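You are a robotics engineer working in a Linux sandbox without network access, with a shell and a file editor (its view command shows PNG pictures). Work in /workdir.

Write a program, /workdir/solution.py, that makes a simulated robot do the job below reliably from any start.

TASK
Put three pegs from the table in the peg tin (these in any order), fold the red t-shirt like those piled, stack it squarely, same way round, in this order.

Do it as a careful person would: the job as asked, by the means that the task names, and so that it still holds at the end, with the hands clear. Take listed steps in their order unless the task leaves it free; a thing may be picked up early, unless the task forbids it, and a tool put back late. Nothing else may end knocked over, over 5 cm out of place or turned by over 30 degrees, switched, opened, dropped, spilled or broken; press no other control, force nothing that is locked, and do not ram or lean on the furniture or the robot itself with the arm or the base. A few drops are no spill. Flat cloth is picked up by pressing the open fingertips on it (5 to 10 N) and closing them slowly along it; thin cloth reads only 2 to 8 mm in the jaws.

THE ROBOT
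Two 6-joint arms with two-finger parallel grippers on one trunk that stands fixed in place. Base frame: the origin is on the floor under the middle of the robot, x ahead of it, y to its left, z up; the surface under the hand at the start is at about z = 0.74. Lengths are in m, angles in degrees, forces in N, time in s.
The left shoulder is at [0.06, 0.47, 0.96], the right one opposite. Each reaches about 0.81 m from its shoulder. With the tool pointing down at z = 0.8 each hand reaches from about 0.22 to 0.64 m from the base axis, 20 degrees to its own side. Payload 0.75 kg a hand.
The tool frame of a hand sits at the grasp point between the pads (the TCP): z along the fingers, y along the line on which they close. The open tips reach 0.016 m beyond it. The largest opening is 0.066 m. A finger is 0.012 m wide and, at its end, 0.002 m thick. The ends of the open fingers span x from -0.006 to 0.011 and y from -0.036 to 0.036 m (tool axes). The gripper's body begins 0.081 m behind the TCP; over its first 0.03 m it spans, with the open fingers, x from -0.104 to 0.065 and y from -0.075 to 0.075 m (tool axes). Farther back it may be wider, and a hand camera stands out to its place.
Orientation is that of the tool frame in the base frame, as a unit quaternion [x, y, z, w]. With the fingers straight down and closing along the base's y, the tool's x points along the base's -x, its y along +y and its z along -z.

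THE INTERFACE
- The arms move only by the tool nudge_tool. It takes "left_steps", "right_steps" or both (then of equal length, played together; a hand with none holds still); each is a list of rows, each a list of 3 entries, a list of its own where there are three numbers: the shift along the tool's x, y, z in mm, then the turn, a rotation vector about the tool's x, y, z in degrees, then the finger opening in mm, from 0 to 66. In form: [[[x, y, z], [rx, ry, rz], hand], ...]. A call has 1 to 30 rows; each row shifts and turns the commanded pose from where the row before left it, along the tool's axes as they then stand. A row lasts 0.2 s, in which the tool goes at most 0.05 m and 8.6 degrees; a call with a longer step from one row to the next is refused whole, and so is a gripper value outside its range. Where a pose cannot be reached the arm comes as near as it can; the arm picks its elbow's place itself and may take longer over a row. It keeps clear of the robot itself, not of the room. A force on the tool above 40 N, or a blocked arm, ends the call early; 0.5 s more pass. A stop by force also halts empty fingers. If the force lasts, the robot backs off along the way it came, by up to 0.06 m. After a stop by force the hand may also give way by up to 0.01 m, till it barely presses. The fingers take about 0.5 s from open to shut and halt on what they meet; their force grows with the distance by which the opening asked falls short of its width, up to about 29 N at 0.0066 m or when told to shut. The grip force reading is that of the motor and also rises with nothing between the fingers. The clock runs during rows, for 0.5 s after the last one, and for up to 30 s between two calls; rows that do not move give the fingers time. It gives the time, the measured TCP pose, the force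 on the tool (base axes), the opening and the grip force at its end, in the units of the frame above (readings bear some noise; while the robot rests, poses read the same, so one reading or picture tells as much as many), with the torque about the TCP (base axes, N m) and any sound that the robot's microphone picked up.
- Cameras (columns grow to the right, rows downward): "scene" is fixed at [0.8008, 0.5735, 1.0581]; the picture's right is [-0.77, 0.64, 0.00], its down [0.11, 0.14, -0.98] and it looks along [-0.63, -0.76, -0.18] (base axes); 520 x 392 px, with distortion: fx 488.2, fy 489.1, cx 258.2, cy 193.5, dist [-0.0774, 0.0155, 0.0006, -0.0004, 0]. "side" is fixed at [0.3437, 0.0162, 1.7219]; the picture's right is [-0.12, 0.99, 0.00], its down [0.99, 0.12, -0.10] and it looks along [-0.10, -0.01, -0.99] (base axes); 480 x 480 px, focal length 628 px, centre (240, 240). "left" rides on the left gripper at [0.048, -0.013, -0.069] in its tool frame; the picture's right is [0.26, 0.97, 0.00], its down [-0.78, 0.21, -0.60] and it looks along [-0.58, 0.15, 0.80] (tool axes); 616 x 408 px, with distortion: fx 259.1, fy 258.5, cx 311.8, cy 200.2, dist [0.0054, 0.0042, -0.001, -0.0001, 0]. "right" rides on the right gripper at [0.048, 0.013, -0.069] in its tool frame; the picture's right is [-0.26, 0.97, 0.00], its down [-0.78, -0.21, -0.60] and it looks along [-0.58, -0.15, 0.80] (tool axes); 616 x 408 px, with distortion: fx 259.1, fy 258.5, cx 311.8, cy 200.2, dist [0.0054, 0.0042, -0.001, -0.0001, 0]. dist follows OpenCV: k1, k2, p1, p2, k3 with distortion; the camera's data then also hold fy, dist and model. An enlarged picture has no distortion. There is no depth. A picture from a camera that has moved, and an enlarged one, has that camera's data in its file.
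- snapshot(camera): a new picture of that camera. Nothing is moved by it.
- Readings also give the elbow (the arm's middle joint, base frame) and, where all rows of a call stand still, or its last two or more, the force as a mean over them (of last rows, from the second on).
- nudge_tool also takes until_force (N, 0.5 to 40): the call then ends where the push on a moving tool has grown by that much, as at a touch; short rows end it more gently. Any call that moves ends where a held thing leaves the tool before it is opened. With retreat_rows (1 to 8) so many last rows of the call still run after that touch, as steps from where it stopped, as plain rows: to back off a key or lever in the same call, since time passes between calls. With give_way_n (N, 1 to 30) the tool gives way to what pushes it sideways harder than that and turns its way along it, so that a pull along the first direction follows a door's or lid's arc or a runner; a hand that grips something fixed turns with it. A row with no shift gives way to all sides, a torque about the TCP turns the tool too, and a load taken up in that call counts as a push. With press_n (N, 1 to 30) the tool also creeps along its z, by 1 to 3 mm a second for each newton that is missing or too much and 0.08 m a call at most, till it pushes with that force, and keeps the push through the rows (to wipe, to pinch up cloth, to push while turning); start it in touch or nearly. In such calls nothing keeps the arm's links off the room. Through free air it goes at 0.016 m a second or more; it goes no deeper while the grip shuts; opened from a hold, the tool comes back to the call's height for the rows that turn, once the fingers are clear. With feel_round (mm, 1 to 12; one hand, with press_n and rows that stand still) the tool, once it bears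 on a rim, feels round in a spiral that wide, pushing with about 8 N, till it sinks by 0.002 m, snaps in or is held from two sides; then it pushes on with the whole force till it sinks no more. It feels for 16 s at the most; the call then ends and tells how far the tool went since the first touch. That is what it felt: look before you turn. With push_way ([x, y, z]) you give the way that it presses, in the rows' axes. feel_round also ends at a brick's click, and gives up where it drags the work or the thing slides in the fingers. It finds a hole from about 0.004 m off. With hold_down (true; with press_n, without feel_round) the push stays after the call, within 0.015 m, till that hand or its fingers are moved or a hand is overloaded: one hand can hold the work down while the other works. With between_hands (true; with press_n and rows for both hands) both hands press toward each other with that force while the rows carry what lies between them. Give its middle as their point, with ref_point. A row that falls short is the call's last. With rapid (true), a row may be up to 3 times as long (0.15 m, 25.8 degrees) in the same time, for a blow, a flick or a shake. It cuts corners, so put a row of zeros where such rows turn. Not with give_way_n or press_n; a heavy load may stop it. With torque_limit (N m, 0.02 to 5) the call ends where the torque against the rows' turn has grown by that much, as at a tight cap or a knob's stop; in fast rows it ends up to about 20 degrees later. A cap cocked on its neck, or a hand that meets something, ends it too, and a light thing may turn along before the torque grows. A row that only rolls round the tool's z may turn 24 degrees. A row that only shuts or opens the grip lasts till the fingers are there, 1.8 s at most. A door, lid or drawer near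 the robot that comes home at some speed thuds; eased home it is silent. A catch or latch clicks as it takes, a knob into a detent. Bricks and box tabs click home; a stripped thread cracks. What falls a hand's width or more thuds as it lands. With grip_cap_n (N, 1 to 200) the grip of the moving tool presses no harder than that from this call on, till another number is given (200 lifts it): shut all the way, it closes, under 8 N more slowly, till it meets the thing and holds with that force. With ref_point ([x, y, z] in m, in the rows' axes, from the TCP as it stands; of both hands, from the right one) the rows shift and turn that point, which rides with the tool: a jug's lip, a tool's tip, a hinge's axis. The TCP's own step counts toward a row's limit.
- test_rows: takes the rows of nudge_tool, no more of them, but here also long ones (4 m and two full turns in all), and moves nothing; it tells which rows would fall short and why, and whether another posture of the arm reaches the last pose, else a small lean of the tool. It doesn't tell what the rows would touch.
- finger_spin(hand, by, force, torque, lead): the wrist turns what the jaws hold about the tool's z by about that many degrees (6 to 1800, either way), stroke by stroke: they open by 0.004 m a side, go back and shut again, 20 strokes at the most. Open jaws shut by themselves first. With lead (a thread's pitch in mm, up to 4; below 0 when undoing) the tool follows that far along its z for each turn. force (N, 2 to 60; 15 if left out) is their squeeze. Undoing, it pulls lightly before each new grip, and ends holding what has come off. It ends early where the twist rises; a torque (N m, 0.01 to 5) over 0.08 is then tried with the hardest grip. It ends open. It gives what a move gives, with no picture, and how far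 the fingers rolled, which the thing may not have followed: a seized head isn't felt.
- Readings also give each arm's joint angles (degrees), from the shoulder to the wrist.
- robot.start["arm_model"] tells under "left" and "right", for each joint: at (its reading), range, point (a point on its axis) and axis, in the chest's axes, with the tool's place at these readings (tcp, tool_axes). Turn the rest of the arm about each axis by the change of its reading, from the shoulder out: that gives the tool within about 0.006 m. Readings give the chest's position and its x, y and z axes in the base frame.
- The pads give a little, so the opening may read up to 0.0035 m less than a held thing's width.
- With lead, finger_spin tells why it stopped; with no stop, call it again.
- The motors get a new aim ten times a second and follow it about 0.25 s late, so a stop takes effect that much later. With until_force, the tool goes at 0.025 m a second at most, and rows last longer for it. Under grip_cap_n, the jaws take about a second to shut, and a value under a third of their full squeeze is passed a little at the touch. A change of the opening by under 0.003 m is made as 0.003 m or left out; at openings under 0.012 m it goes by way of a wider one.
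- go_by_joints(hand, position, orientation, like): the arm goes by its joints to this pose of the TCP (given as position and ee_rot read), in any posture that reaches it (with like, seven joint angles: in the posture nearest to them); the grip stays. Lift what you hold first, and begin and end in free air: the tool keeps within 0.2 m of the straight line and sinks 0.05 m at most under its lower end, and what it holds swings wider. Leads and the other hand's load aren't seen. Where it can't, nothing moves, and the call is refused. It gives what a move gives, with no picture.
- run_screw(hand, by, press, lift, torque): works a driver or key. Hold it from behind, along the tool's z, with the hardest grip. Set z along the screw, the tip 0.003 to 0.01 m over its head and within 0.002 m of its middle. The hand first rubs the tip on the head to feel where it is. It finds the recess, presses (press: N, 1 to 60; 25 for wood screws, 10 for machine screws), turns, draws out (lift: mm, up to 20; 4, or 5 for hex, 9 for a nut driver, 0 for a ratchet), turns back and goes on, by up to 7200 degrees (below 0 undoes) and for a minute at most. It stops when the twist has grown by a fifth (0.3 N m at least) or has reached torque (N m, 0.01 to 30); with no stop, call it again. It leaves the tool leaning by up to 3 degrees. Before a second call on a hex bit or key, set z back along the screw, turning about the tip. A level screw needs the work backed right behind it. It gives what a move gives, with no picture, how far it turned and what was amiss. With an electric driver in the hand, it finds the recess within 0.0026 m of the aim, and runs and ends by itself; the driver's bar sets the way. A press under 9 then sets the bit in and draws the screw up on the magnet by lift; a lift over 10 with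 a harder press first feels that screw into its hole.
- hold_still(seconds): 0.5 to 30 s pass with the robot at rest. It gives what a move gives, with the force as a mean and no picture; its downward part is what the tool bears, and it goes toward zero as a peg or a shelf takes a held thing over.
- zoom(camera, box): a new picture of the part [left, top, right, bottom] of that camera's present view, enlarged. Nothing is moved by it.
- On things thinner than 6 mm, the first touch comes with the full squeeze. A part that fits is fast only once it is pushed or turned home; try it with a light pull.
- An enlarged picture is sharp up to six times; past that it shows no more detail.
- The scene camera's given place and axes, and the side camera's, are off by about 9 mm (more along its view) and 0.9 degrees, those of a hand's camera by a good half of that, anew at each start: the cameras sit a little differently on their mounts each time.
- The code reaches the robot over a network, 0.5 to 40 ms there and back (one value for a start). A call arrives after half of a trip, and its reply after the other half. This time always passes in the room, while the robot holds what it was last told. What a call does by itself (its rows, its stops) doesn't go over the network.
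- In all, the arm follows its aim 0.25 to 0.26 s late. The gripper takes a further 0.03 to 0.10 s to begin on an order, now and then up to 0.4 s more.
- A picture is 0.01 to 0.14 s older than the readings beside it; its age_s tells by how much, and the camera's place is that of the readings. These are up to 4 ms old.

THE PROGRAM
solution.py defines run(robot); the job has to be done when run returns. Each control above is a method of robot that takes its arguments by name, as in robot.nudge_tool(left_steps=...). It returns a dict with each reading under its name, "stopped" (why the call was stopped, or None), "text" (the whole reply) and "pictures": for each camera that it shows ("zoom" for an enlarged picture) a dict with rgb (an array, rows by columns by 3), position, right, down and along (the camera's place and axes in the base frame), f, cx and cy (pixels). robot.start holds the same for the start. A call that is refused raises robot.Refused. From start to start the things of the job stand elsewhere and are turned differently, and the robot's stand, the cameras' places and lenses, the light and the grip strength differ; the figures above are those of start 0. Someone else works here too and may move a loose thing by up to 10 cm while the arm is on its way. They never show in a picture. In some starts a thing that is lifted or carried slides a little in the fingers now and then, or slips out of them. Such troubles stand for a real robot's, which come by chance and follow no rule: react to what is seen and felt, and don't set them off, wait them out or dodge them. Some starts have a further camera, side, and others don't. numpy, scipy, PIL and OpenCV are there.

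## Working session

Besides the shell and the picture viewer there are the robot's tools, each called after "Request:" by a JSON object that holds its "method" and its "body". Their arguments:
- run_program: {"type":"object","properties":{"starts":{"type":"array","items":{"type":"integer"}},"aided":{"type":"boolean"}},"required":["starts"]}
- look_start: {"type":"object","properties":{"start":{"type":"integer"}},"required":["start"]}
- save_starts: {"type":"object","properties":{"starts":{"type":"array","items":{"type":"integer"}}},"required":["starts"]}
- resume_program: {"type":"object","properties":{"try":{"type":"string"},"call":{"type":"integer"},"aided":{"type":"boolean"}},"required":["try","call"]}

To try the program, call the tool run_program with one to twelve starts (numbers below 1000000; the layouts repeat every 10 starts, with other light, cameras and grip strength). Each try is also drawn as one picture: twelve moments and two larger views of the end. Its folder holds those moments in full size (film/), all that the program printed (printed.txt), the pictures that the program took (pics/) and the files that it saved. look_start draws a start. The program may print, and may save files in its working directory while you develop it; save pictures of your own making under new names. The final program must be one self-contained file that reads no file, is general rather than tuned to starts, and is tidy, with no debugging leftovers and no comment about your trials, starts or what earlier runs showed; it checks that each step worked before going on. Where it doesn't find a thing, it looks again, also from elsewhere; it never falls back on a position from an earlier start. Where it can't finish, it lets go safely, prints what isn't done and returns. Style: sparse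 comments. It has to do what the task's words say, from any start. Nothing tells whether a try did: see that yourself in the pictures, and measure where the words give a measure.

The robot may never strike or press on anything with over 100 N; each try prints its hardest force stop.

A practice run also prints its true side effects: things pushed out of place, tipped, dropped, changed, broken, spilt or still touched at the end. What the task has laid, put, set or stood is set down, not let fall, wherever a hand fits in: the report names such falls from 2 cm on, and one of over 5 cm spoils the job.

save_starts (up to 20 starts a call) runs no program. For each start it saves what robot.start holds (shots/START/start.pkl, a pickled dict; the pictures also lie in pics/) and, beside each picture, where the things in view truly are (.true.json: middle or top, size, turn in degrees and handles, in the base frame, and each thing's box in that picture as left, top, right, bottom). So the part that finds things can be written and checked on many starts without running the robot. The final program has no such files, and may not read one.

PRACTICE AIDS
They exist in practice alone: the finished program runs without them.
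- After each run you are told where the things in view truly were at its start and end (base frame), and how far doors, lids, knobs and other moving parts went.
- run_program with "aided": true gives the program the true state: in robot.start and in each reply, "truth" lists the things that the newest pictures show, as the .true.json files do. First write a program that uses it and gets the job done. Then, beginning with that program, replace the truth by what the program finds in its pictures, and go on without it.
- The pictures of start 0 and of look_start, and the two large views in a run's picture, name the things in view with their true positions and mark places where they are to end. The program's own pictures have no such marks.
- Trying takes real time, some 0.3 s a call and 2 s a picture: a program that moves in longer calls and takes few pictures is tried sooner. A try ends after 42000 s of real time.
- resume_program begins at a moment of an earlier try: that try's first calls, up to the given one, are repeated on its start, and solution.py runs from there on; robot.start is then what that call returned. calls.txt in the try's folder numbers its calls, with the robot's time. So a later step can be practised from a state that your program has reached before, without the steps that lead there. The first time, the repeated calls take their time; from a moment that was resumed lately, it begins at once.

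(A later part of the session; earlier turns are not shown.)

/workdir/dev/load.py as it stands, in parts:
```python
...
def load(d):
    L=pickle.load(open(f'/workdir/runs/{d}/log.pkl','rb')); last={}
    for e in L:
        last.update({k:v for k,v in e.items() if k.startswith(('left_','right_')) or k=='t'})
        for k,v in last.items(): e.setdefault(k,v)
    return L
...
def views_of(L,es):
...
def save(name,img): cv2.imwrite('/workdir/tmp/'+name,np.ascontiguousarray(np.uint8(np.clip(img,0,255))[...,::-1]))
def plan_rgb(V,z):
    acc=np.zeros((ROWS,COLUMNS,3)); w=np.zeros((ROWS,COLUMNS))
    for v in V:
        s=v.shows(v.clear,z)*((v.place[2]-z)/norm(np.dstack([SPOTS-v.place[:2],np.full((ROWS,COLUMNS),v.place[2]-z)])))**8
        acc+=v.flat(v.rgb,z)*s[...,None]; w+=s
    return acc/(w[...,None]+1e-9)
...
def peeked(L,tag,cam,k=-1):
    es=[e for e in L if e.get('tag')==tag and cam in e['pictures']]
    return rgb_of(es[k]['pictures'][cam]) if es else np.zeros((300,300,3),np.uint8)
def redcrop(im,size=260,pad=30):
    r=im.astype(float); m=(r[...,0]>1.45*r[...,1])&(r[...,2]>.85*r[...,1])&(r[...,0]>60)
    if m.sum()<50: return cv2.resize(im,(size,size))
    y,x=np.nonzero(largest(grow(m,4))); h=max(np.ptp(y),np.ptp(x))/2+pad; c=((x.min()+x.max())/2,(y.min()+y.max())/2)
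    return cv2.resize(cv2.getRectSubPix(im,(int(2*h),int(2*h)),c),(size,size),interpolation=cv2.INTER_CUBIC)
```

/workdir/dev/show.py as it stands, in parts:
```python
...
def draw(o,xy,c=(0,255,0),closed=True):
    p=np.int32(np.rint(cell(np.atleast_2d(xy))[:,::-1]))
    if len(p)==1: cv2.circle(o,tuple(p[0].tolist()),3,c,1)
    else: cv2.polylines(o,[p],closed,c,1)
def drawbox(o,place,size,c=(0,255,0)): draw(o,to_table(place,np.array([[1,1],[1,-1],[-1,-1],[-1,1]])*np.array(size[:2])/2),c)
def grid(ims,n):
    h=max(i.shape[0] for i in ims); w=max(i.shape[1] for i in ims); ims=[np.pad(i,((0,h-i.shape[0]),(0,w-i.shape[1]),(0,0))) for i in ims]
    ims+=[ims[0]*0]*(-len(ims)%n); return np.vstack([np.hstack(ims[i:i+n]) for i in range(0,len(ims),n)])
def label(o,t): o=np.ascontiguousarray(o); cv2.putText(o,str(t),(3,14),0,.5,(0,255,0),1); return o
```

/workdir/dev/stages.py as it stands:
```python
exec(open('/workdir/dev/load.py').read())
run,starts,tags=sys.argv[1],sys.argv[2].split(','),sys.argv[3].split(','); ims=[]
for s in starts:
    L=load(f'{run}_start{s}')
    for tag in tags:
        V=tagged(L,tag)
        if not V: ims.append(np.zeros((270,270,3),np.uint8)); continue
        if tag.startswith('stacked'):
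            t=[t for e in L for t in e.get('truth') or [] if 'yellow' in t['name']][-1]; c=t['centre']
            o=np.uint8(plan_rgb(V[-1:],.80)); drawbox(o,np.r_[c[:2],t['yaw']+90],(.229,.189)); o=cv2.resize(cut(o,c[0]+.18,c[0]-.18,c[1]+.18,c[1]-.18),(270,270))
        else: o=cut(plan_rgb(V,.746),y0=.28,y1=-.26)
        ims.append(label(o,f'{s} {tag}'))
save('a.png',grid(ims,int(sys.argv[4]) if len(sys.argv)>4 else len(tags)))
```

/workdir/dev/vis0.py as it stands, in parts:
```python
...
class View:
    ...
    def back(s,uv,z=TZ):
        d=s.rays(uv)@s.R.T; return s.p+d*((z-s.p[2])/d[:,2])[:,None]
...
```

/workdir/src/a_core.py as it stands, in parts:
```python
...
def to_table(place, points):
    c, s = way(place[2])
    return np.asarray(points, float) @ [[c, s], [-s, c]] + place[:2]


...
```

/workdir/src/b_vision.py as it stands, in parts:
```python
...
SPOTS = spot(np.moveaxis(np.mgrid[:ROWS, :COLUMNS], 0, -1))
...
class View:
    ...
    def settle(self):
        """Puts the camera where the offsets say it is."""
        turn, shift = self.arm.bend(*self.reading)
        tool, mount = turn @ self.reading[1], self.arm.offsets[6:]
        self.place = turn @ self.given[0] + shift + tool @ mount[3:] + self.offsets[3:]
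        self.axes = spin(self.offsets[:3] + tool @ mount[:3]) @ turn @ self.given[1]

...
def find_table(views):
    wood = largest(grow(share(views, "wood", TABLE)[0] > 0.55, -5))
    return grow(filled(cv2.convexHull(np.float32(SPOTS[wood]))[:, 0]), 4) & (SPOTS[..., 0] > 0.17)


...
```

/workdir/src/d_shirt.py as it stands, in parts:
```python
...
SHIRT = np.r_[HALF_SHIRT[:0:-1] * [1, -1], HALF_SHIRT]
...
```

```bash
cd /workdir; cat src/b_vision.py; cat dev/ids.py | cut -c1-300
```

```text
# ---------------------------------------------------------------- pictures

CELL = 0.002
CORNER = np.array([0.92, 0.5])
ROWS, COLUMNS = 390, 650


def spot(cells):
    return CORNER - CELL * np.asarray(cells, float)


def cell(xy):
    return (CORNER - np.asarray(xy, float)) / CELL


SPOTS = spot(np.moveaxis(np.mgrid[:ROWS, :COLUMNS], 0, -1))


def disc(radius):
    return cv2.getStructuringElement(cv2.MORPH_ELLIPSE, (2 * radius + 1,) * 2)


def grow(mask, radius):
    step = cv2.dilate if radius > 0 else cv2.erode
    return step(mask.astype(np.uint8), disc(abs(radius))) > 0


def blur(image, sigma):
    return cv2.GaussianBlur(image.astype(np.float32), (0, 0), sigma)


def sample(image, xy):
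    return ndimage.map_coordinates(image, np.moveaxis(cell(xy), -1, 0), order=1, mode="nearest")


def largest(mask):
    labels, count = ndimage.label(mask)
    return labels == 1 + np.bincount(labels[mask], minlength=count + 2)[1:].argmax()


class View:
    """A hand camera's picture, sorted into colours as they stand against the table's."""

    def __init__(self, picture, arm, reading):
        self.arm, self.reading = arm, reading
        self.lens = np.array([[picture["f"], 0, picture["cx"]],
                              [0, picture.get("fy", picture["f"]), picture["cy"]], [0, 0, 1]])
        self.given = (np.array(picture["position"]), Rotation.from_matrix(
            np.array([picture["right"], picture["down"], picture["along"]]).T).as_matrix())
        self.offsets = np.zeros(6)
        self.settle()
        rgb = cv2.undistort(picture["rgb"], self.lens, np.array(picture.get("dist", [0.0] * 5)))
        self.grey = np.log(rgb.mean(2) + 6).astype(np.float32)
        red, green, blue = np.moveaxis(np.log(blur(rgb, 0.9) + 6), 2, 0)
        colour = np.dstack([red - green, green - blue, (red + green + blue) / 3])
        seen = self.flat(colour)[cell([0.8, 0])[0].astype(int):cell([0.22, 0])[0].astype(int)]
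        seen = seen[::3, ::3].reshape(-1, 3)
        seen = seen[(seen[:, 2] > 4) & (seen[:, 2] < 5.45) & (norm(seen[:, :2] - [0.07, 0.14]) < 0.15)]
        wood = np.median(seen, 0) if len(seen) > 50 else np.array([0.07, 0.14, 5.0])
        warm, yellow, light = np.moveaxis(colour - wood, 2, 0)
        dull = (abs(warm) < 0.25) & (abs(yellow + 0.08) < 0.25)
        self.clear = ~grow(grow((light < -2) | dull & (light < -0.85), -3), 7)
        self.red = (warm - yellow > 0.3) & (yellow < 0.12)
        self.blue = (warm + yellow < -0.5) & (warm < -0.12)
        self.yellow = (yellow - warm > 0.19) & (yellow > 0.15)
        self.tin = dull & (warm + yellow < -0.085) & (warm < -0.02)
        self.wood = (abs(warm) < 0.07) & (abs(yellow) < 0.11) & (abs(light) < 0.7) & ~self.tin

    def settle(self):
        """Puts the camera where the offsets say it is."""
        turn, shift = self.arm.bend(*self.reading)
        tool, mount = turn @ self.reading[1], self.arm.offsets[6:]
        self.place = turn @ self.given[0] + shift + tool @ mount[3:] + self.offsets[3:]
        self.axes = spin(self.offsets[:3] + tool @ mount[:3]) @ turn @ self.given[1]

    def flat(self, image, z=TABLE):
        """The image as it falls on the level plane at that height."""
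        plane = np.array([[0, -CELL, CORNER[0]], [-CELL, 0, CORNER[1]], [0, 0, z]])
        plane[:, 2] -= self.place
        out = cv2.warpPerspective(image.astype(np.float32), self.lens @ self.axes.T @ plane,
                                  (COLUMNS, ROWS), flags=cv2.INTER_LINEAR | cv2.WARP_INVERSE_MAP)
        out[SPOTS @ self.axes[:2, 2] < self.place @ self.axes[:, 2] - z * self.axes[2, 2] + 0.01] = 0
        return out

    def shows(self, mask, z=TABLE):
        steep = norm(SPOTS - self.place[:2]) < 2.2 * (self.place[2] - z)
        return (self.flat(mask, z) > 0.98) & steep

    def rays(self, xy):
        return (np.c_[xy, np.full(len(xy), TABLE)] - self.place) @ self.axes

    def hits(self, rays):
        """Where the rays meet the table, and how that moves with the arm's and the view's offsets."""
        rays = rays @ self.axes.T
        rays *= (TABLE - self.place[2]) / rays[:, 2:]
        slide = np.eye(3)[:2] - rays[:, :2, None] / rays[:, 2, None, None] * [0, 0, 1]
        change = np.concatenate([np.cross(rays[:, None], slide), slide], 2)
        points, axes = self.arm.joints(*self.reading)
        joints = np.c_[axes, np.cross(axes, self.place - points)].T
        return (self.place + rays)[:, :2], change @ np.c_[joints, np.kron(np.eye(2), self.reading[1]), np.eye(6)]

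    def grain(self, sigma):
        mask = self.shows(grow(grow(self.wood, 1), -4) & self.clear).astype(np.float32)
        grey = self.flat(self.grey) * mask
        fine, coarse = (blur(grey, s) / (blur(mask, s) + 1e-4) for s in (sigma, 4 * sigma))
        return (fine - coarse) * mask, mask


def match_grain(first, second, search, size=64):
    """Patches of the table in two views: their spots in each, and how sharply they agree."""
    def product(image, patch):
        return cv2.matchTemplate(image, patch, cv2.TM_CCORR)

    shared = cv2.blur(first[1] * second[1], (size, size))
    second = [np.pad(image, search) for image in second]
    shifts = np.moveaxis(np.mgrid[-search:search + 1, -search:search + 1], 0, -1).reshape(-1, 2)
    found = []
    for row in range(0, ROWS - size, size * 2 // 3):
        for col in range(0, COLUMNS - size, size * 2 // 3):
            if shared[row + size // 2, col + size // 2] < 0.4:
                continue
            a, a_mask = (image[row:row + size, col:col + size] for image in first)
            b, b_mask = (image[row:row + size + 2 * search, col:col + size + 2 * search] for image in second)
            score = product(b, a) / np.sqrt(np.maximum(product(b * b, a_mask) * product(b_mask, a * a), 1e-9))
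            score = np.where(product(b_mask, a_mask) > 0.3 * size * size, score, 0).ravel()
            best, peak = shifts[score.argmax()], min(score.max(), 1)
            if peak < 0.55 or abs(best[0]) == search:
                continue
            weight = np.exp((score - score.max()) / (0.05 * (1.05 - peak)))
            weight /= weight.sum()
            mean = weight @ shifts
            spread = (shifts - mean).T * weight @ (shifts - mean) + 0.15 * np.eye(2)
            spread[1, 1] += 4 * search ** 2 * (abs(best[1]) == search)
            y, x = best + search
            middle = np.argwhere(a_mask * b_mask[y:y + size, x:x + size]).mean(0) + [row, col]
            found.append((spot(middle), spot(middle + mean), np.linalg.cholesky(np.linalg.inv(spread)).T / CELL))
    return [np.array(column) for column in zip(*found)]


def calibrate(arms, views):
    """Finds the arms' offsets under which the table looks alike in all views; True if it does."""
    spread = np.r_[np.tile(np.r_[np.radians([0.7, 0.4, 0.4, 2, 2, 2.5, 0.4, 0.4, 0.4]), [0.0035] * 3], 2),
                   np.tile(np.r_[np.radians([0.12] * 3), [0.0006] * 3], len(views))]
    index = [np.r_[12 * arms.index(v.arm) + np.arange(12), 24 + 6 * k + np.arange(6)] for k, v in enumerate(views)]
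    offsets = np.concatenate([thing.offsets for thing in arms + views])
    for sigma, search in ((2.2, 26), (1.6, 16), (1.1, 9), (0.8, 5)):
        grains = [view.grain(sigma) for view in views]
        pairs = [(i, j, match_grain(grains[i], grains[j], search)) for i in range(len(views)) for j in range(i)]
        pairs = [(i, j, views[i].rays(m[0]), views[j].rays(m[1]), m[2]) for i, j, m in pairs if m]
        for tolerance in (12, 8, 6, 4, 3, 2, 2, 2):
            normal, slope, misses = np.diag(spread ** -2), offsets / spread ** 2, []
            for i, j, rays_i, rays_j, sharpness in pairs:
                (a, by_a), (b, by_b) = views[i].hits(rays_i), views[j].hits(rays_j)
                miss = np.einsum("nab,nb->na", sharpness, a - b)
                change = np.zeros((len(miss), 2, len(offsets)))
                change[..., index[i]] += sharpness @ by_a
                change[..., index[j]] -= sharpness @ by_b
                change = change.reshape(-1, len(offsets))
                weighted = change.T * np.repeat(0.25 / (1 + (norm(miss) / tolerance) ** 2), 2)
                normal += weighted @ change
                slope += weighted @ miss.ravel()
                misses.extend(norm(miss))
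            offsets = offsets - np.linalg.solve(normal, slope)
            parts = np.split(offsets, np.r_[12, 24 + 6 * np.arange(len(views))])
            for thing, part in zip(arms + views, parts):
                thing.offsets = part
            for view in views:
                view.settle()
    return len(misses) > 60 and np.percentile(misses, 75) < 1.0


def share(views, colour, z):
    """For each cell at that height: which share of the views that see it show the colour; and how many do."""
    seen = [view.shows(view.clear, z) for view in views]
    count = np.sum(seen, 0)
    shown = np.sum([view.flat(getattr(view, colour), z) * s for view, s in zip(views, seen)], 0)
    return (shown / np.maximum(count, 1)).astype(np.float32), count


def lattice(length, width, step):
    u, v = (np.linspace(-side / 2, side / 2, int(round(side / step)) + 1) for side in (length, width))
    return np.stack(np.meshgrid(u, v), -1).reshape(-1, 2)


def box_depth(points, length, width, rounding=0.0):
    """How far inside a box with round corners the points lie; below 0 outside."""
    over = abs(points) - [length / 2 - rounding, width / 2 - rounding]
    return rounding - norm(np.maximum(over, 0)) - np.minimum(over.max(-1), 0)


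def refine(evidence, points, weights, place, reach=0.006):
    """The place near this one where the weighted points gather most evidence, and how much."""
    scale = np.array([reach, reach, np.degrees(reach / norm(points).max())])
    best = minimize(lambda d: -weights @ sample(evidence, to_table(place + d * scale, points)), np.zeros(3),
                    method="Nelder-Mead",
                    options={"initial_simplex": np.r_[np.zeros((1, 3)), np.eye(3)], "xatol": 0.05, "fatol": 1})
    return place + best.x * scale, -best.fun


def search(evidence, points, weights, angles, allowed, shrink=2):
    """The same, among all the allowed cells and the angles."""
    small = blur(evidence, shrink / 2)[::shrink, ::shrink]
    half = int(norm(points).max() / CELL / shrink) + 2
    best = -np.inf, None
    for angle in angles:
        kernel = np.zeros((2 * half + 1,) * 2, np.float32)
        at = np.rint(half - to_table([0, 0, angle], points) / CELL / shrink).astype(int)
        np.add.at(kernel, tuple(at.T), weights)
        score = cv2.filter2D(small, -1, kernel, borderType=cv2.BORDER_CONSTANT)
        score[~allowed[::shrink, ::shrink]] = -1e9
        if score.max() > best[0]:
            best = score.max(), np.r_[spot(shrink * np.array(np.unravel_index(score.argmax(), score.shape))), angle]
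    return refine(blur(evidence, 0.8), points, weights, best[1], CELL * shrink)


def contrast(inside, outside):
    return inside / inside.sum() - outside / outside.sum()


# ---------------------------------------------------------------- things

PEG = np.array([0.08, 0.018, 0.016])
TIN = np.array([0.138, 0.108, 0.04])
TIN_FLOOR = TABLE + 0.004


def filled(xy):
    return cv2.fillPoly(np.zeros((ROWS, COLUMNS), np.uint8), [np.int32(np.rint(cell(xy)[:, ::-1]))], 1) > 0


def distance_to(mask):
    return cv2.distanceTransform(np.uint8(~mask), cv2.DIST_L2, 5) * CELL


def find_table(views):
    wood = largest(grow(share(views, "wood", TABLE)[0] > 0.55, -5))
    return grow(filled(cv2.convexHull(np.float32(SPOTS[wood]))[:, 0]), 4) & (SPOTS[..., 0] > 0.17)


def find_pegs(views, tin, area, near=None):
    """The places of the pegs that lie in the area, outside the tin."""
    blue, _ = share(views, "blue", TABLE + 0.7 * PEG[2])
    evidence = np.maximum(2 * blue - 1, 0) * area * (box_depth(to_thing(tin, SPOTS), *TIN[:2]) < 0)
    wood = np.maximum(share(views, "wood", TABLE)[0], blue)
    allowed = area if near is None else area & (norm(SPOTS - near[:2]) < 0.025)
    points = lattice(0.11, 0.046, 0.002)
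    depth = box_depth(points, *PEG[:2])
    weights = contrast(depth > 0, depth < -0.003)
    pegs = []
    while allowed.any() and len(pegs) < (6 if near is None else 1):
        place, score = search(evidence, points, weights, range(0, 180, 12), allowed)
        if score < 0.42:
            break
        if near is not None or sample(wood, to_table(place, points[depth < -0.008])).mean() > 0.55:
            pegs.append(place)
        evidence[box_depth(to_thing(place, SPOTS), *PEG[:2]) > -0.004] = 0
    return pegs


def find_tin(views, area):
    """The tin's place by its colour, then by the bright line of its rim; None if it isn't seen."""
    z = TABLE + TIN[2]
    tin, count = share(views, "tin", z)
    wood, _ = share(views, "wood", z)
    points = lattice(0.19, 0.16, 0.004)
    depth = box_depth(points, *TIN[:2], 0.012)
    place, score = search(tin - wood, points, contrast(depth > 0, depth < 0), range(0, 180, 10), area, 3)
    if score < 0.6:
        return None
    seen = [view.shows(view.clear, z) for view in views]
    greys = [view.flat(view.grey, z) for view in views]
    ridge = sum(np.clip(blur(g, 0.7) - blur(g, 2.5), -0.12, 0.12) * grow(s, -3) for g, s in zip(greys, seen))
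    points = lattice(0.15, 0.12, 0.001)
    points = points[abs(box_depth(points, *TIN[:2], 0.012) - 0.001) < 0.0006]
    place, _ = search(ridge / np.maximum(count, 1), points, np.ones(len(points)) / len(points),
                      place[2] + np.arange(-12, 13, 2), norm(SPOTS - place[:2]) < 0.025, 1)
    return place


def tin_stays(before, now, tin):
    """Compares two views from one place: False if bare table shows where the tin was."""
    z = TABLE + TIN[2]
    was = grow(before.shows(before.tin & before.clear, z), -2) & (box_depth(to_thing(tin, SPOTS), *TIN[:2]) > -0.04)
    return (was & now.shows(now.wood & now.clear, z)).sum() < 0.06 * was.sum()


class Bundle:
    """The outline of a folded garment: its place (the angle along its length), size and height."""

    def __init__(self, mask, z):
        self.mask, self.z = mask, z
        middle, size, angle = cv2.minAreaRect(np.float32(SPOTS[mask]))
        self.place = np.r_[middle, angle + 90 * (size[1] > size[0])]
        self.length, self.width = max(size) + CELL, min(size) + CELL


def outline(views, colour, area, z, level=0.7):
    return largest(grow(grow((share(views, colour, z)[0] > level) & area, -2), 2))


def agreed_height(views, colour, area, heights):
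    """The height at which the views agree best on the outline of the coloured thing."""
    def doubt(z):
        part, _ = share(views, colour, z)
        return (part * (1 - part))[area].sum()
    return min(heights, key=doubt)


def find_pile(views, area):
    """The top shirt of the pile, with the angle toward its collar; None if it isn't seen."""
    rough = outline(views, "yellow", area, TABLE + 0.03)
    if rough.sum() * CELL ** 2 < 0.025:
        return None
    around = grow(rough, 20)
    z = agreed_height(views, "yellow", around, TABLE + np.arange(0.01, 0.08, 0.004))
    pile = Bundle(outline(views, "yellow", around, z), z + 0.008)
    if pile.mask.sum() * CELL ** 2 < 0.85 * pile.length * pile.width:
        return None
    along, across = np.moveaxis(to_thing(pile.place, SPOTS), -1, 0)
    seams = []
    for view in views:
        grey = view.flat(view.grey, pile.z)
        seen = grow(view.shows(view.clear & view.yellow, pile.z), -4) & (abs(across) < 0.3 * pile.width)
        lines = (blur(grey, 0.7) - blur(grey, 2)) ** 2
        ends = [lines[seen & (end * along > 0.25 * pile.length)] for end in (1, -1)]
        if min(map(len, ends)) > 300:
            seams.append(np.log(ends[0].mean() / ends[1].mean()))
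    if not seams:
        return None
    pile.place[2] = wrap(pile.place[2] + 180 * (np.mean(seams) < 0))
    return pile


IDS={0.8008: 0, 1.2731: 1, 1.221: 2, 0.8521: 3, 1.1736: 4, 0.7854: 5, 0.6925: 6, 0.9332: 7, 1.0234: 8, 1.1689: 9, 1.0603: 10, 1.5006: 11, 1.2394: 12, 0.9826: 13, 1.0272: 14, 1.3301: 15, 1.1309: 16, 0.6559: 17, 1.083: 18, 0.8615: 19, 0.6858: 20, 1.2409: 21, 1.2165: 22, 0.9083: 23, 1.235: 24, 0.9652: 
```

```bash
cd /workdir; python dev/stages.py 009 3,5,8,9 heap,spread,side1,side2,hem,stacked; ls runs/009_start9 runs/009_start9/film | head -40; cat dev/show.py
```

```text
runs/009_start9:
calls.txt
film
film.png
log.pkl
log.txt
pics
printed.txt
solution.py

runs/009_start9/film:
00_0s.png
01_34s.png
02_53s.png
03_77s.png
04_89s.png
05_110s.png
06_131s.png
07_149s.png
08_175s.png
09_210s.png
10_222s.png
11_238s.png
def classes(v):
    o=np.dstack([np.exp(v.grey)*.5]*3)
    for m,c in((v.wood,(90,130,150)),(v.tin,(255,255,255)),(v.red,(0,0,255)),(v.blue,(255,0,0)),(v.yellow,(0,255,255)),(~v.clear,(60,0,60))): o[m]=c
    return np.uint8(o)
def plan_view(V,z=TABLE+.01):
    o=np.zeros((ROWS,COLUMNS,3))
    for n,c in(('wood',(90,130,150)),('tin',(255,255,255)),('red',(0,0,255)),('blue',(255,0,0)),('yellow',(0,255,255))):
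        o+=share(V,n,z)[0][...,None]*c
    return np.uint8(np.clip(o,0,255))
def draw(o,xy,c=(0,255,0),closed=True):
    p=np.int32(np.rint(cell(np.atleast_2d(xy))[:,::-1]))
    if len(p)==1: cv2.circle(o,tuple(p[0].tolist()),3,c,1)
    else: cv2.polylines(o,[p],closed,c,1)
def drawbox(o,place,size,c=(0,255,0)): draw(o,to_table(place,np.array([[1,1],[1,-1],[-1,-1],[-1,1]])*np.array(size[:2])/2),c)
def grid(ims,n):
    h=max(i.shape[0] for i in ims); w=max(i.shape[1] for i in ims); ims=[np.pad(i,((0,h-i.shape[0]),(0,w-i.shape[1]),(0,0))) for i in ims]
    ims+=[ims[0]*0]*(-len(ims)%n); return np.vstack([np.hstack(ims[i:i+n]) for i in range(0,len(ims),n)])
def label(o,t): o=np.ascontiguousarray(o); cv2.putText(o,str(t),(3,14),0,.5,(0,255,0),1); return o
```

View /workdir/tmp/a.png

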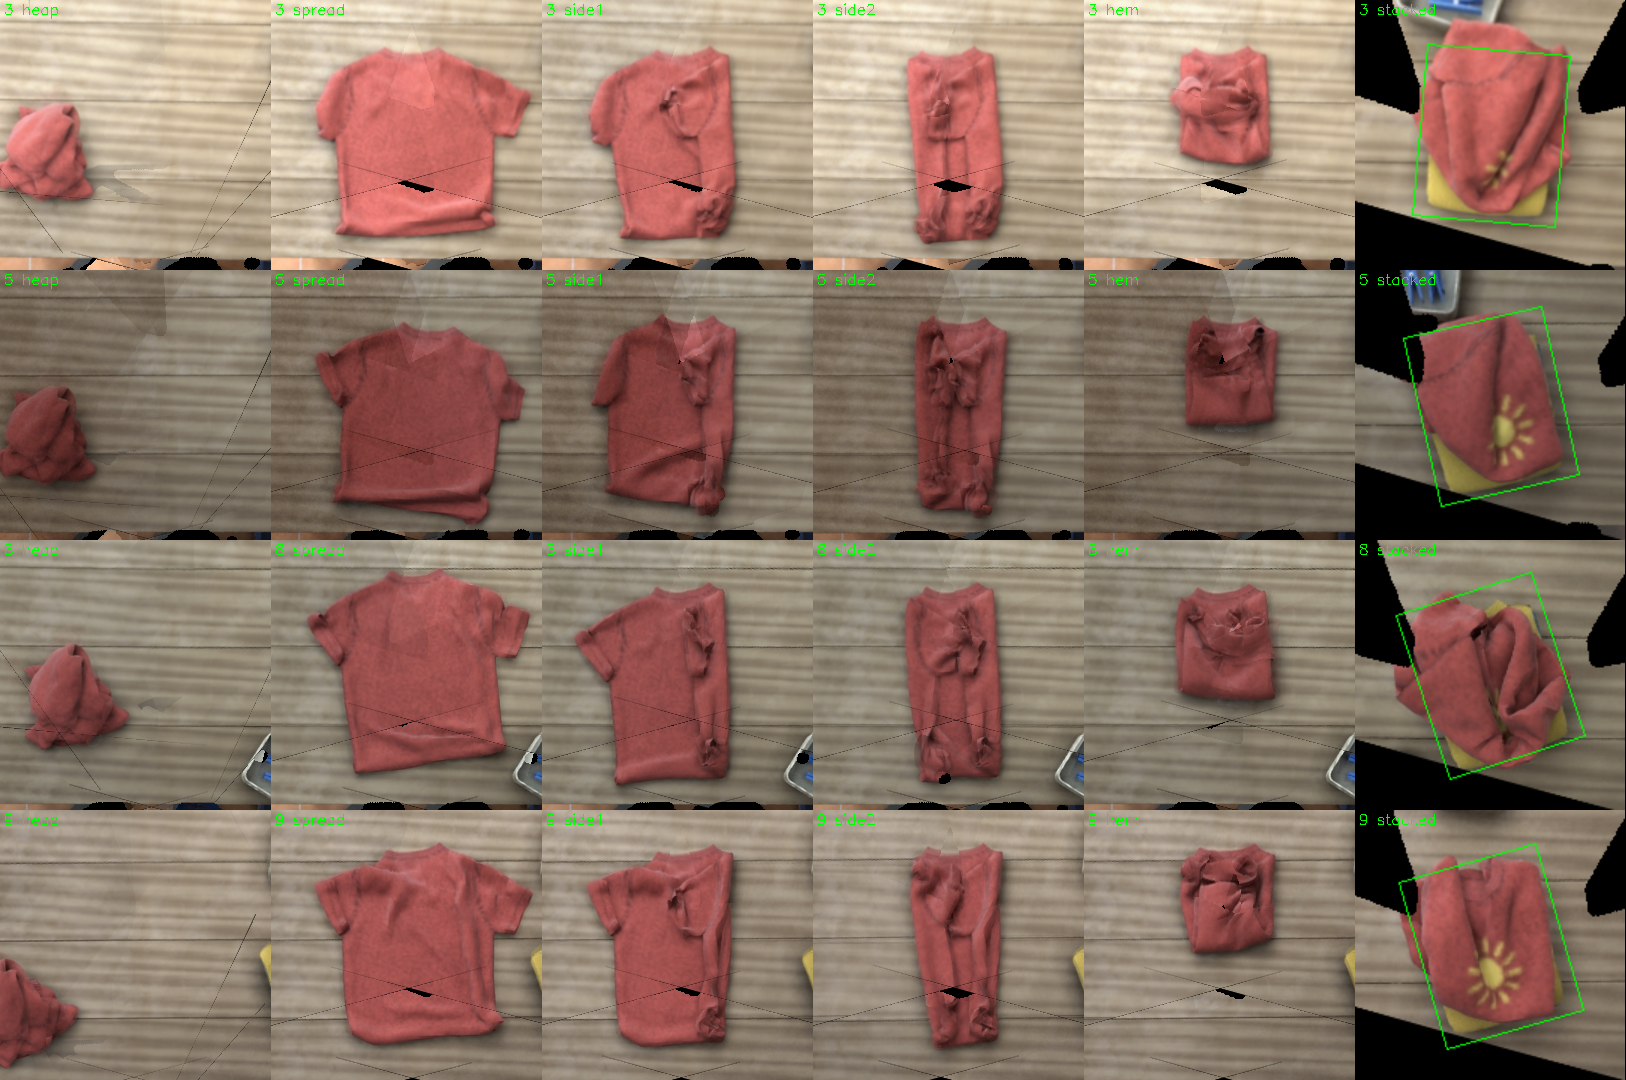

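View /workdir/start0/pics/000_side.png

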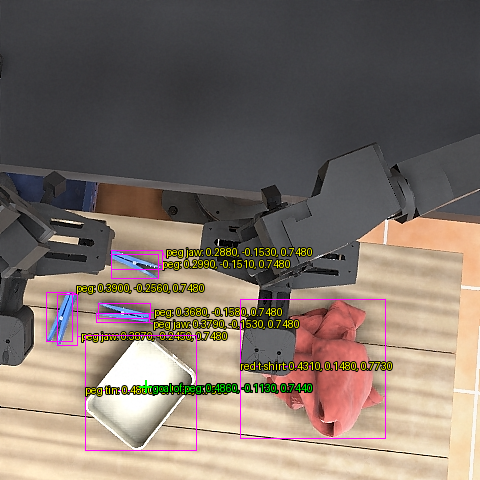

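```bash
cd /workdir; cat > tmp/t1.py <<'E'
exec(open('/workdir/dev/load.py').read())
L=load('009_start9')
seen={}
for e in L:
    for t in e.get('truth') or []:
        if 'shirt' in t['name']: seen[t['name']]=t
for k,t in seen.items(): print(t)
print([k for k in L[-1].keys()])
ims=[]
for s in (3,9,8):
    L=load(f'009_start{s}')
    for tag in ('spread','side1','side2','hem'):
        ims.append(label(redcrop(peeked(L,tag,'side'),400,8),f'{s} {tag}'))
save('a.png',grid(ims,4))
E
python tmp/t1.py; grep PEEK runs/009_start9/log.txt | cut -c1-330
```

```text
{'name': 'red t-shirt', 'centre': [0.393, -0.331, 0.799], 'corners': [[0.493, -0.406, 0.794], [0.474, -0.228, 0.775], [0.31, -0.278, 0.808], [0.292, -0.425, 0.794]], 'top_z': 0.843, 'own_corners': [[0.471, -0.232, 0.766], [0.465, -0.345, 0.789], [0.445, -0.299, 0.796], [0.434, -0.345, 0.8]], 'lies_open': 0.26, 'neck': [0.491, -0.334, 0.783]}
{'name': 'folded yellow t-shirt', 'centre': [0.383, -0.341, 0.771], 'size': [0.189, 0.229, 0.021], 'yaw': -74.0, 'tilt': 0, 'foot_top_z': [0.761, 0.782]}
{'name': 'folded blue t-shirt', 'centre': [0.385, -0.344, 0.75], 'size': [0.189, 0.229, 0.021], 'yaw': -76.0, 'tilt': 0, 'foot_top_z': [0.738, 0.762]}
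['stopped', 'text', 'taken', 'truth', 'n', 'call', 'who', 'kw', 'pictures', 'offsets', 'tag', 't', 'left_position', 'left_ee_rot', 'left_force', 'left_ft_torque', 'left_gripper_width', 'left_finger_force', 'left_joint angles', 'left_elbow', 'right_position', 'right_ee_rot', 'right_force', 'right_ft_torque', 'right_gripper_width', 'right_finger_force', 'right_joint angles', 'right_elbow', 'left_mean force', 'right_mean force']
   PEEK pegs {'centre': [0.348, 0.241, 0.773], 'top_z': 0.843, 'own_corners': [[0.323, 0.15, 0.742], [0.247, 0.31, 0.745], [0.322, 0.305, 0.741], [0.357, 0.222, 0.741]], 'lies_open': 0.18, 'neck': [0.344, 0.308, 0.742]}
   PEEK parked {'centre': [0.348, 0.241, 0.773], 'top_z': 0.843, 'own_corners': [[0.323, 0.15, 0.742], [0.247, 0.31, 0.745], [0.322, 0.305, 0.741], [0.357, 0.222, 0.741]], 'lies_open': 0.18, 'neck': [0.344, 0.308, 0.742]}
   PEEK lifted {'centre': [0.478, -0.012, 1.029], 'top_z': 1.213, 'own_corners': [[0.461, -0.133, 1.135], [0.459, 0.16, 1.197], [0.486, 0.183, 0.899], [0.485, -0.175, 0.918]], 'lies_open': 0.14, 'neck': [0.476, -0.025, 0.838]}
   PEEK spread {'centre': [0.474, -0.021, 0.746], 'top_z': 0.775, 'own_corners': [[0.315, -0.164, 0.742], [0.318, 0.097, 0.742], [0.598, 0.163, 0.76], [0.582, -0.234, 0.749]], 'lies_open': 0.81, 'neck': [0.664, -0.006, 0.742]}
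   PEEK side1 {'centre': [0.471, 0.008, 0.748], 'top_z': 0.784, 'own_corners': [[0.313, -0.073, 0.763], [0.316, 0.099, 0.742], [0.598, 0.161, 0.76], [0.566, 0.013, 0.759]], 'lies_open': 0.59, 'neck': [0.662, -0.01, 0.742]}
   PEEK side2 {'centre': [0.473, -0.015, 0.75], 'top_z': 0.784, 'own_corners': [[0.315, -0.076, 0.764], [0.316, 0.015, 0.752], [0.608, -0.02, 0.76], [0.565, 0.012, 0.754]], 'lies_open': 0.42, 'neck': [0.663, -0.01, 0.742]}
   PEEK hem {'centre': [0.555, -0.01, 0.757], 'top_z': 0.799, 'own_corners': [[0.615, -0.061, 0.756], [0.612, 0.039, 0.755], [0.616, -0.018, 0.753], [0.57, 0.015, 0.752]], 'lies_open': 0.25, 'neck': [0.665, -0.009, 0.742]}
   PEEK gripped {'centre': [0.553, -0.011, 0.755], 'top_z': 0.799, 'own_corners': [[0.614, -0.06, 0.756], [0.61, 0.039, 0.755], [0.615, -0.017, 0.755], [0.569, 0.014, 0.753]], 'lies_open': 0.24, 'neck': [0.665, -0.009, 0.742]}
   PEEK hanging {'centre': [0.568, 0.007, 0.928], 'top_z': 1.054, 'own_corners': [[0.622, -0.042, 0.811], [0.591, 0.041, 0.87], [0.609, 0.011, 0.875], [0.577, 0.028, 0.908]], 'lies_open': 0.12, 'neck': [0.553, 0.036, 0.827]}
   PEEK turned {'centre': [0.538, -0.283, 0.929], 'top_z': 1.051, 'own_corners': [[0.475, -0.246, 0.814], [0.523, -0.307, 0.862], [0.501, -0.276, 0.873], [0.531, -0.298, 0.898]], 'lies_open': 0.11, 'neck': [0.539, -0.3, 0.825]}
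   PEEK laid {'centre': [0.396, -0.331, 0.802], 'top_z': 0.848, 'own_corners': [[0.471, -0.232, 0.764], [0.466, -0.344, 0.789], [0.447, -0.299, 0.796], [0.435, -0.345, 0.8]], 'lies_open': 0.24, 'neck': [0.493, -0.333, 0.783]}
   PEEK stacked {'centre': [0.393, -0.331, 0.799], 'top_z': 0.843, 'own_corners': [[0.471, -0.232, 0.766], [0.465, -0.345, 0.789], [0.445, -0.299, 0.796], [0.434, -0.345, 0.8]], 'lies_open': 0.26, 'neck': [0.491, -0.334, 0.783]}
```

View /workdir/tmp/a.png

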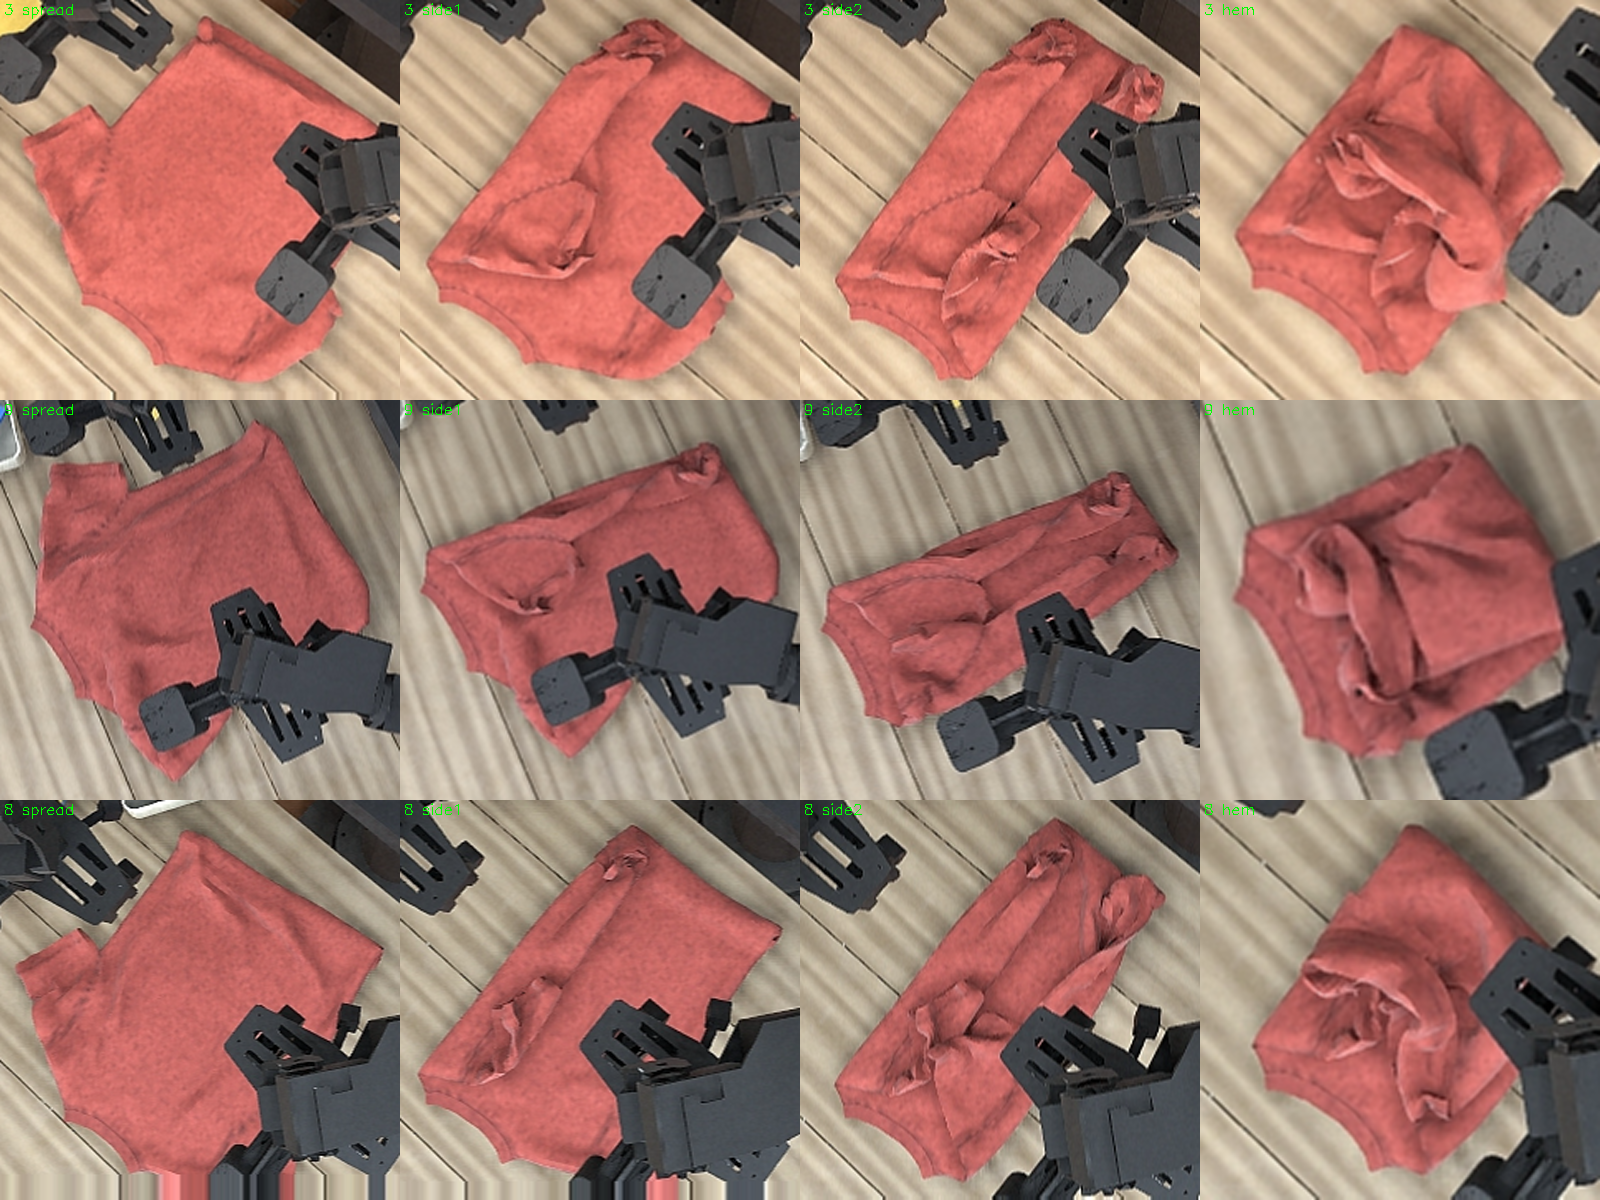

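```bash
cd /workdir
for s in 0 1 2 6 7 8 11; do echo == $s; grep -A2 FAILED runs/009_start$s/log.txt | cut -c1-170 | grep -v '^--' | head -12; done; head -8 runs/009_start0/log.txt | cut -c1-200
```

```text
== 0
#93 let_go<put_down rows 7 t 140.2 real 1399 FAILED None 
     l [0.271, 0.167, 0.809] [-35.0, -0.0, -0.0] e [6.0, -29.0, -60.0] F [0.8, 0.5, -1.3] w 12.2 
     r [0.32, -0.167, 0.812] [35.0, -0.0, 0.0] e [0.0, 35.0, -59.0] F [0.1, 1.3, -0.1] w 12.4
#131 pinch<fold rows 4 t 198.0 real 2509 FAILED stopped in row 4 (right hand): the force on the tool passed its limit at 48 N (the readings are from after the stop); the 
     l [0.274, 0.037, 0.736] [-82.0, 4.0, -28.0] e [9.0, 15.0, 8.0] F [1.3, -1.7, -1.5] w 41.0 
     r [0.277, -0.085, 0.739] [98.0, -4.0, 28.0] e [11.0, -28.0, 6.0] F [-3.3, -3.0, 4.6] w 43.0
== 1
#96 pinch<spread rows 5 t 124.5 real 578 FAILED stopped in row 5 (left hand): the force on the tool passed its limit at 42 N (the readings are from after the stop) (hand 
     l [0.294, 0.187, 0.734] [-47.0, -0.0, -0.0] e [25.0, 38.0, 10.0] F [-1.1, 1.3, 6.3] w 44.9 
     r [0.303, 0.054, 0.719] [64.0, 0.0, -0.0] e [22.0, 1.0, 28.0] F [1.7, 2.9, 0.8] w 44.9
#167 pinch<fold rows 4 t 241.6 real 3585 FAILED None 
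     l [0.262, 0.049, 0.732] [-77.0, 6.0, -27.0] e [7.0, 1.0, 30.0] F [1.0, -0.4, 1.9] w 43.7 
     r [0.323, -0.123, 0.727] [103.0, -6.0, 27.0] e [3.0, 2.0, 23.0] F [1.0, -0.3, 4.1] w 41.3
#186 pinch<stack rows 3 t 265.5 real 4719 FAILED stopped in row 2 (right hand): the force on the tool passed its limit at 48 N (the readings are from after the stop); the
     r [0.455, 0.009, 0.75] [103.0, 41.0, 9.0] e [-32.0, -8.0, 8.0] F [-13.3, -15.0, 17.2] w 48.8
#187 pinch<stack rows 6 t 267.3 real 4762  
== 2
#127 pinch<spread rows 6 t 166.9 real 1229 FAILED stopped in row 2 (left hand): the held thing left the tool; the commanded pose is now the measured one 
     l [0.281, 0.115, 0.726] [-58.0, 0.0, 0.0] e [7.0, -5.0, 14.0] F [-1.2, 0.5, -0.3] w 20.4 
     r [0.269, -0.158, 0.73] [55.0, 0.0, -0.0] e [6.0, 5.0, 10.0] F [-1.1, -0.6, 3.9] w 22.8
#159 fold<fold_side rows 12 t 215.6 real 2328 FAILED None 
     l [0.545, -0.066, 0.768] [-20.0, 29.0, -30.0] e [-5.0, 6.0, -2.0] F [-8.6, 10.2, 1.5] w 3.2 
     r [0.31, 0.049, 0.768] [37.0, 19.0, 14.0] e [-3.0, -1.0, -11.0] F [4.4, 8.3, -4.0] w 4.0
#160 put_down<fold rows 1 t 216.3 real 2348 FAILED None 
     l [0.545, -0.066, 0.754] [-20.0, 29.0, -30.0] e [-4.0, 6.0, 13.0] F [-8.1, 10.3, 2.8] w 3.2 
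     r [0.31, 0.049, 0.754] [37.0, 19.0, 14.0] e [-1.0, 1.0, 3.0] F [2.1, 7.2, -1.9] w 4.0
#161 let_go<put_down rows 7 t 218.0 real 2389 FAILED None 
     l [0.539, -0.075, 0.837] [-20.0, 27.0, -29.0] e [2.0, 10.0, -61.0] F [-5.3, 7.0, 1.1] w 24.0 
     r [0.306, 0.036, 0.827] [37.0, 19.0, 15.0] e [2.0, 11.0, -69.0] F [3.0, 8.2, -3.3] w 24.0
== 6
#247 pinch<spread rows 10 t 208.9 real 911 FAILED None 
     l [0.279, 0.178, 0.79] [-53.0, 0.0, 0.0] e [30.0, 34.0, 0.0] F [12.6, 19.7, -3.3] w 45.4 
     r [0.329, 0.014, 0.79] [61.0, 0.0, -0.0] e [2.0, -2.0, 8.0] F [-9.2, -16.9, 7.4] w 45.4
#249 look_from<see rows 8 t 213.1 real 926 FAILED None 
     l [0.27, 0.14, 1.07] [0.0, -8.0, -0.0] e [-45.0, -18.0, 1.0] F [-1.8, 5.7, -4.6] w 65.9 
     r [0.27, -0.14, 1.07] [-0.0, -8.0, 0.0] e [-1.0, 4.0, -14.0] F [4.7, 6.0, 3.0] w 65.9
#258 pinch<spread rows 10 t 220.8 real 958 FAILED None 
     l [0.279, 0.178, 0.79] [-53.0, 0.0, 0.0] e [25.0, 28.0, -1.0] F [11.1, 17.8, -2.9] w 44.6 
     r [0.327, 0.014, 0.79] [61.0, 0.0, -0.0] e [1.0, -4.0, 14.0] F [-8.3, -14.5, 7.8] w 45.4
#260 look_from<see rows 8 t 224.9 real 974 FAILED None 
     l [0.27, 0.14, 1.07] [0.0, -8.0, -0.0] e [-41.0, -14.0, 1.0] F [-3.6, 5.2, -2.5] w 65.9 
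     r [0.27, -0.14, 1.07] [-0.0, -8.0, 0.0] e [0.0, 1.0, -16.0] F [2.7, 4.3, 1.4] w 65.9
== 7
#156 pinch<fold rows 4 t 254.2 real 4621 FAILED None 
     l [0.264, 0.053, 0.723] [-78.0, 6.0, -27.0] e [6.0, -5.0, 23.0] F [-0.8, 1.7, 6.2] w 42.2 
     r [0.262, -0.094, 0.726] [102.0, -6.0, 27.0] e [7.0, 5.0, 18.0] F [-1.2, -3.1, 11.7] w 41.8
#175 pinch<stack rows 3 t 289.3 real 5249 FAILED stopped in row 2 (right hand): the force on the tool passed its limit at 45 N (the readings are from after the stop); the
     r [0.449, 0.029, 0.748] [102.0, 24.0, 5.0] e [-28.0, -7.0, 4.0] F [-14.6, -18.9, 20.1] w 57.8
#176 pinch<stack rows 6 t 291.1 real 5288  
== 8
#100 pinch<spread rows 6 t 133.0 real 1010 FAILED None 
     l [0.318, 0.185, 0.733] [-44.0, 0.0, 0.0] e [28.0, 26.0, 11.0] F [4.8, 16.7, 21.4] w 6.5 
     r [0.391, 0.045, 0.722] [57.0, 4.0, 7.0] e [6.0, 10.0, 24.0] F [-8.0, -12.7, 16.1] w 6.5
#101 spread<heap rows 15 t 134.3 real 1057 FAILED stopped in row 4 (left hand): the arm was blocked (hand on the other arm); the commanded pose is now the measured one 
     l [0.47, 0.147, 1.2] [-35.0, 26.0, -18.0] e [-126.0, 75.0, -428.0] F [1.2, 0.2, 1.7] w 3.6 
     r [0.47, -0.148, 1.14] [35.0, 25.0, 17.0] e [-89.0, 189.0, -365.0] F [-6.6, -10.3, 1.5] w 6.2
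#118 pinch<spread rows 6 t 163.9 real 1755 FAILED stopped in row 3 (right hand): the held thing left the tool; the commanded pose is now the measured one 
     l [0.286, 0.104, 0.734] [-58.0, 0.0, 0.0] e [10.0, -1.0, 9.0] F [-0.2, 0.3, 2.9] w 11.5 
     r [0.329, -0.177, 0.732] [48.0, 0.0, -0.0] e [3.0, 16.0, 9.0] F [-0.8, -0.2, 3.6] w 11.8
== 11
#120 pinch<fold rows 5 t 172.1 real 1964 FAILED None 
     l [0.281, -0.155, 0.724] [-44.0, 19.0, -18.0] e [-1.0, -5.0, 18.0] F [-2.8, 4.7, 6.8] w 41.8 
     r [0.546, -0.177, 0.725] [12.0, 0.0, -0.0] e [5.0, 7.0, 18.0] F [-9.1, -5.0, 14.8] w 41.4
#167 pinch<stack rows 3 t 238.5 real 4664 FAILED stopped in row 3 (right hand): the force on the tool passed its limit at 42 N (the readings are from after the stop); the
     r [0.435, 0.002, 0.761] [91.0, 42.0, 0.0] e [-23.0, -3.0, -2.0] F [2.3, 4.5, -0.8] w 47.3
#168 pinch<stack rows 6 t 240.2 real 4714  
{'drop': 0.045, 'again': 0, 'two': 1, 'tilt': 10, 'creep': 0.8, 'bite': 0.028, 'drag': 0.03, 'far': 0.68, 'press': 7}
#1 experiment<<module> rows 4 t 1.8 real 6  
     l [0.282, 0.053, 1.028] [-0.0, -1.0, 1.0] e [0.0, -0.0, -0.0] F [1.1, -0.2, 0.5] w 0.0 
     r [0.301, -0.182, 1.055] [0.0, -1.0, -1.0] e [0.0, 0.0, -0.0] F [0.6, 1.3, 1.1] w 0.0
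#2 survey<experiment rows 2 t 3.1 real 9  
     l [0.282, 0.053, 1.028] [-0.0, -1.0, 1.0] e [-0.0, 0.0, -0.0] F [0.5, -0.3, 0.4] w 66.0 
     r [0.301, -0.182, 1.055] [0.0, -1.0, -1.0] e [-0.0, -0.0, 0.0] F [-1.1, -0.7, -1.4] w 66.0
#5 survey<experiment rows 3 t 4.4 real 17  
```

```bash
cd /workdir; cat > tmp/t2.py <<'E'
exec(open('/workdir/dev/load.py').read())
ims=[]
for s in range(10):
    L=load(f'009_start{s}')
    V=views_of(L,[e for e in L if e['who'].startswith('survey') and e['pictures'] and e['call']=='snapshot'])
    off=[e for e in L if e.get('tag')=='pegs'][0]['offsets']
    for v in V: v.arm.offsets=off[v.hand]; v.settle()
    o=np.uint8(plan_rgb(V,.745).clip(0,255)); t=find_table(V)
    c,_=cv2.findContours(np.uint8(t),0,2); cv2.drawContours(o,c,-1,(255,0,255),2)
    T={}
    for e in L:
        for x in e.get('truth') or []: T.setdefault(x['name'],x)
    y=T['folded yellow t-shirt']; b=T['folded blue t-shirt']; r=T['red t-shirt']
    print(s,'pile',y['centre'][:2],y['yaw']+90,'blue',b['centre'][:2],b['yaw']+90,'tin',T['peg tin']['centre'][:2],T['peg tin'].get('yaw'),'hem',np.array(r['own_corners'])[:2,:2].tolist(), 'table',SPOTS[t].min(0).round(2),SPOTS[t].max(0).round(2))
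    drawbox(o,np.array([.34,0,0]),(.229,.189)); draw(o,to_table([.23,0,180],SHIRT),(255,255,255))
    ims.append(label(cv2.resize(o,None,fx=.8,fy=.8),s))
save('a.png',grid(ims,3))
E
python tmp/t2.py
```

```text
Traceback (most recent call last):
  File "/workdir/tmp/t2.py", line 8, in <module>
    o=np.uint8(plan_rgb(V,.745).clip(0,255)); t=find_table(V)
                                                ~~~~~~~~~~^^^
  File "<string>", line 490, in find_table
  File "<string>", line 279, in grow
cv2.error: OpenCV(4.12.0) :-1: error: (-5:Bad argument) in function 'erode'
> Overload resolution failed:
>  - src is not a numpy array, neither a scalar
>  - Expected Ptr<cv::UMat> for argument 'src'
```

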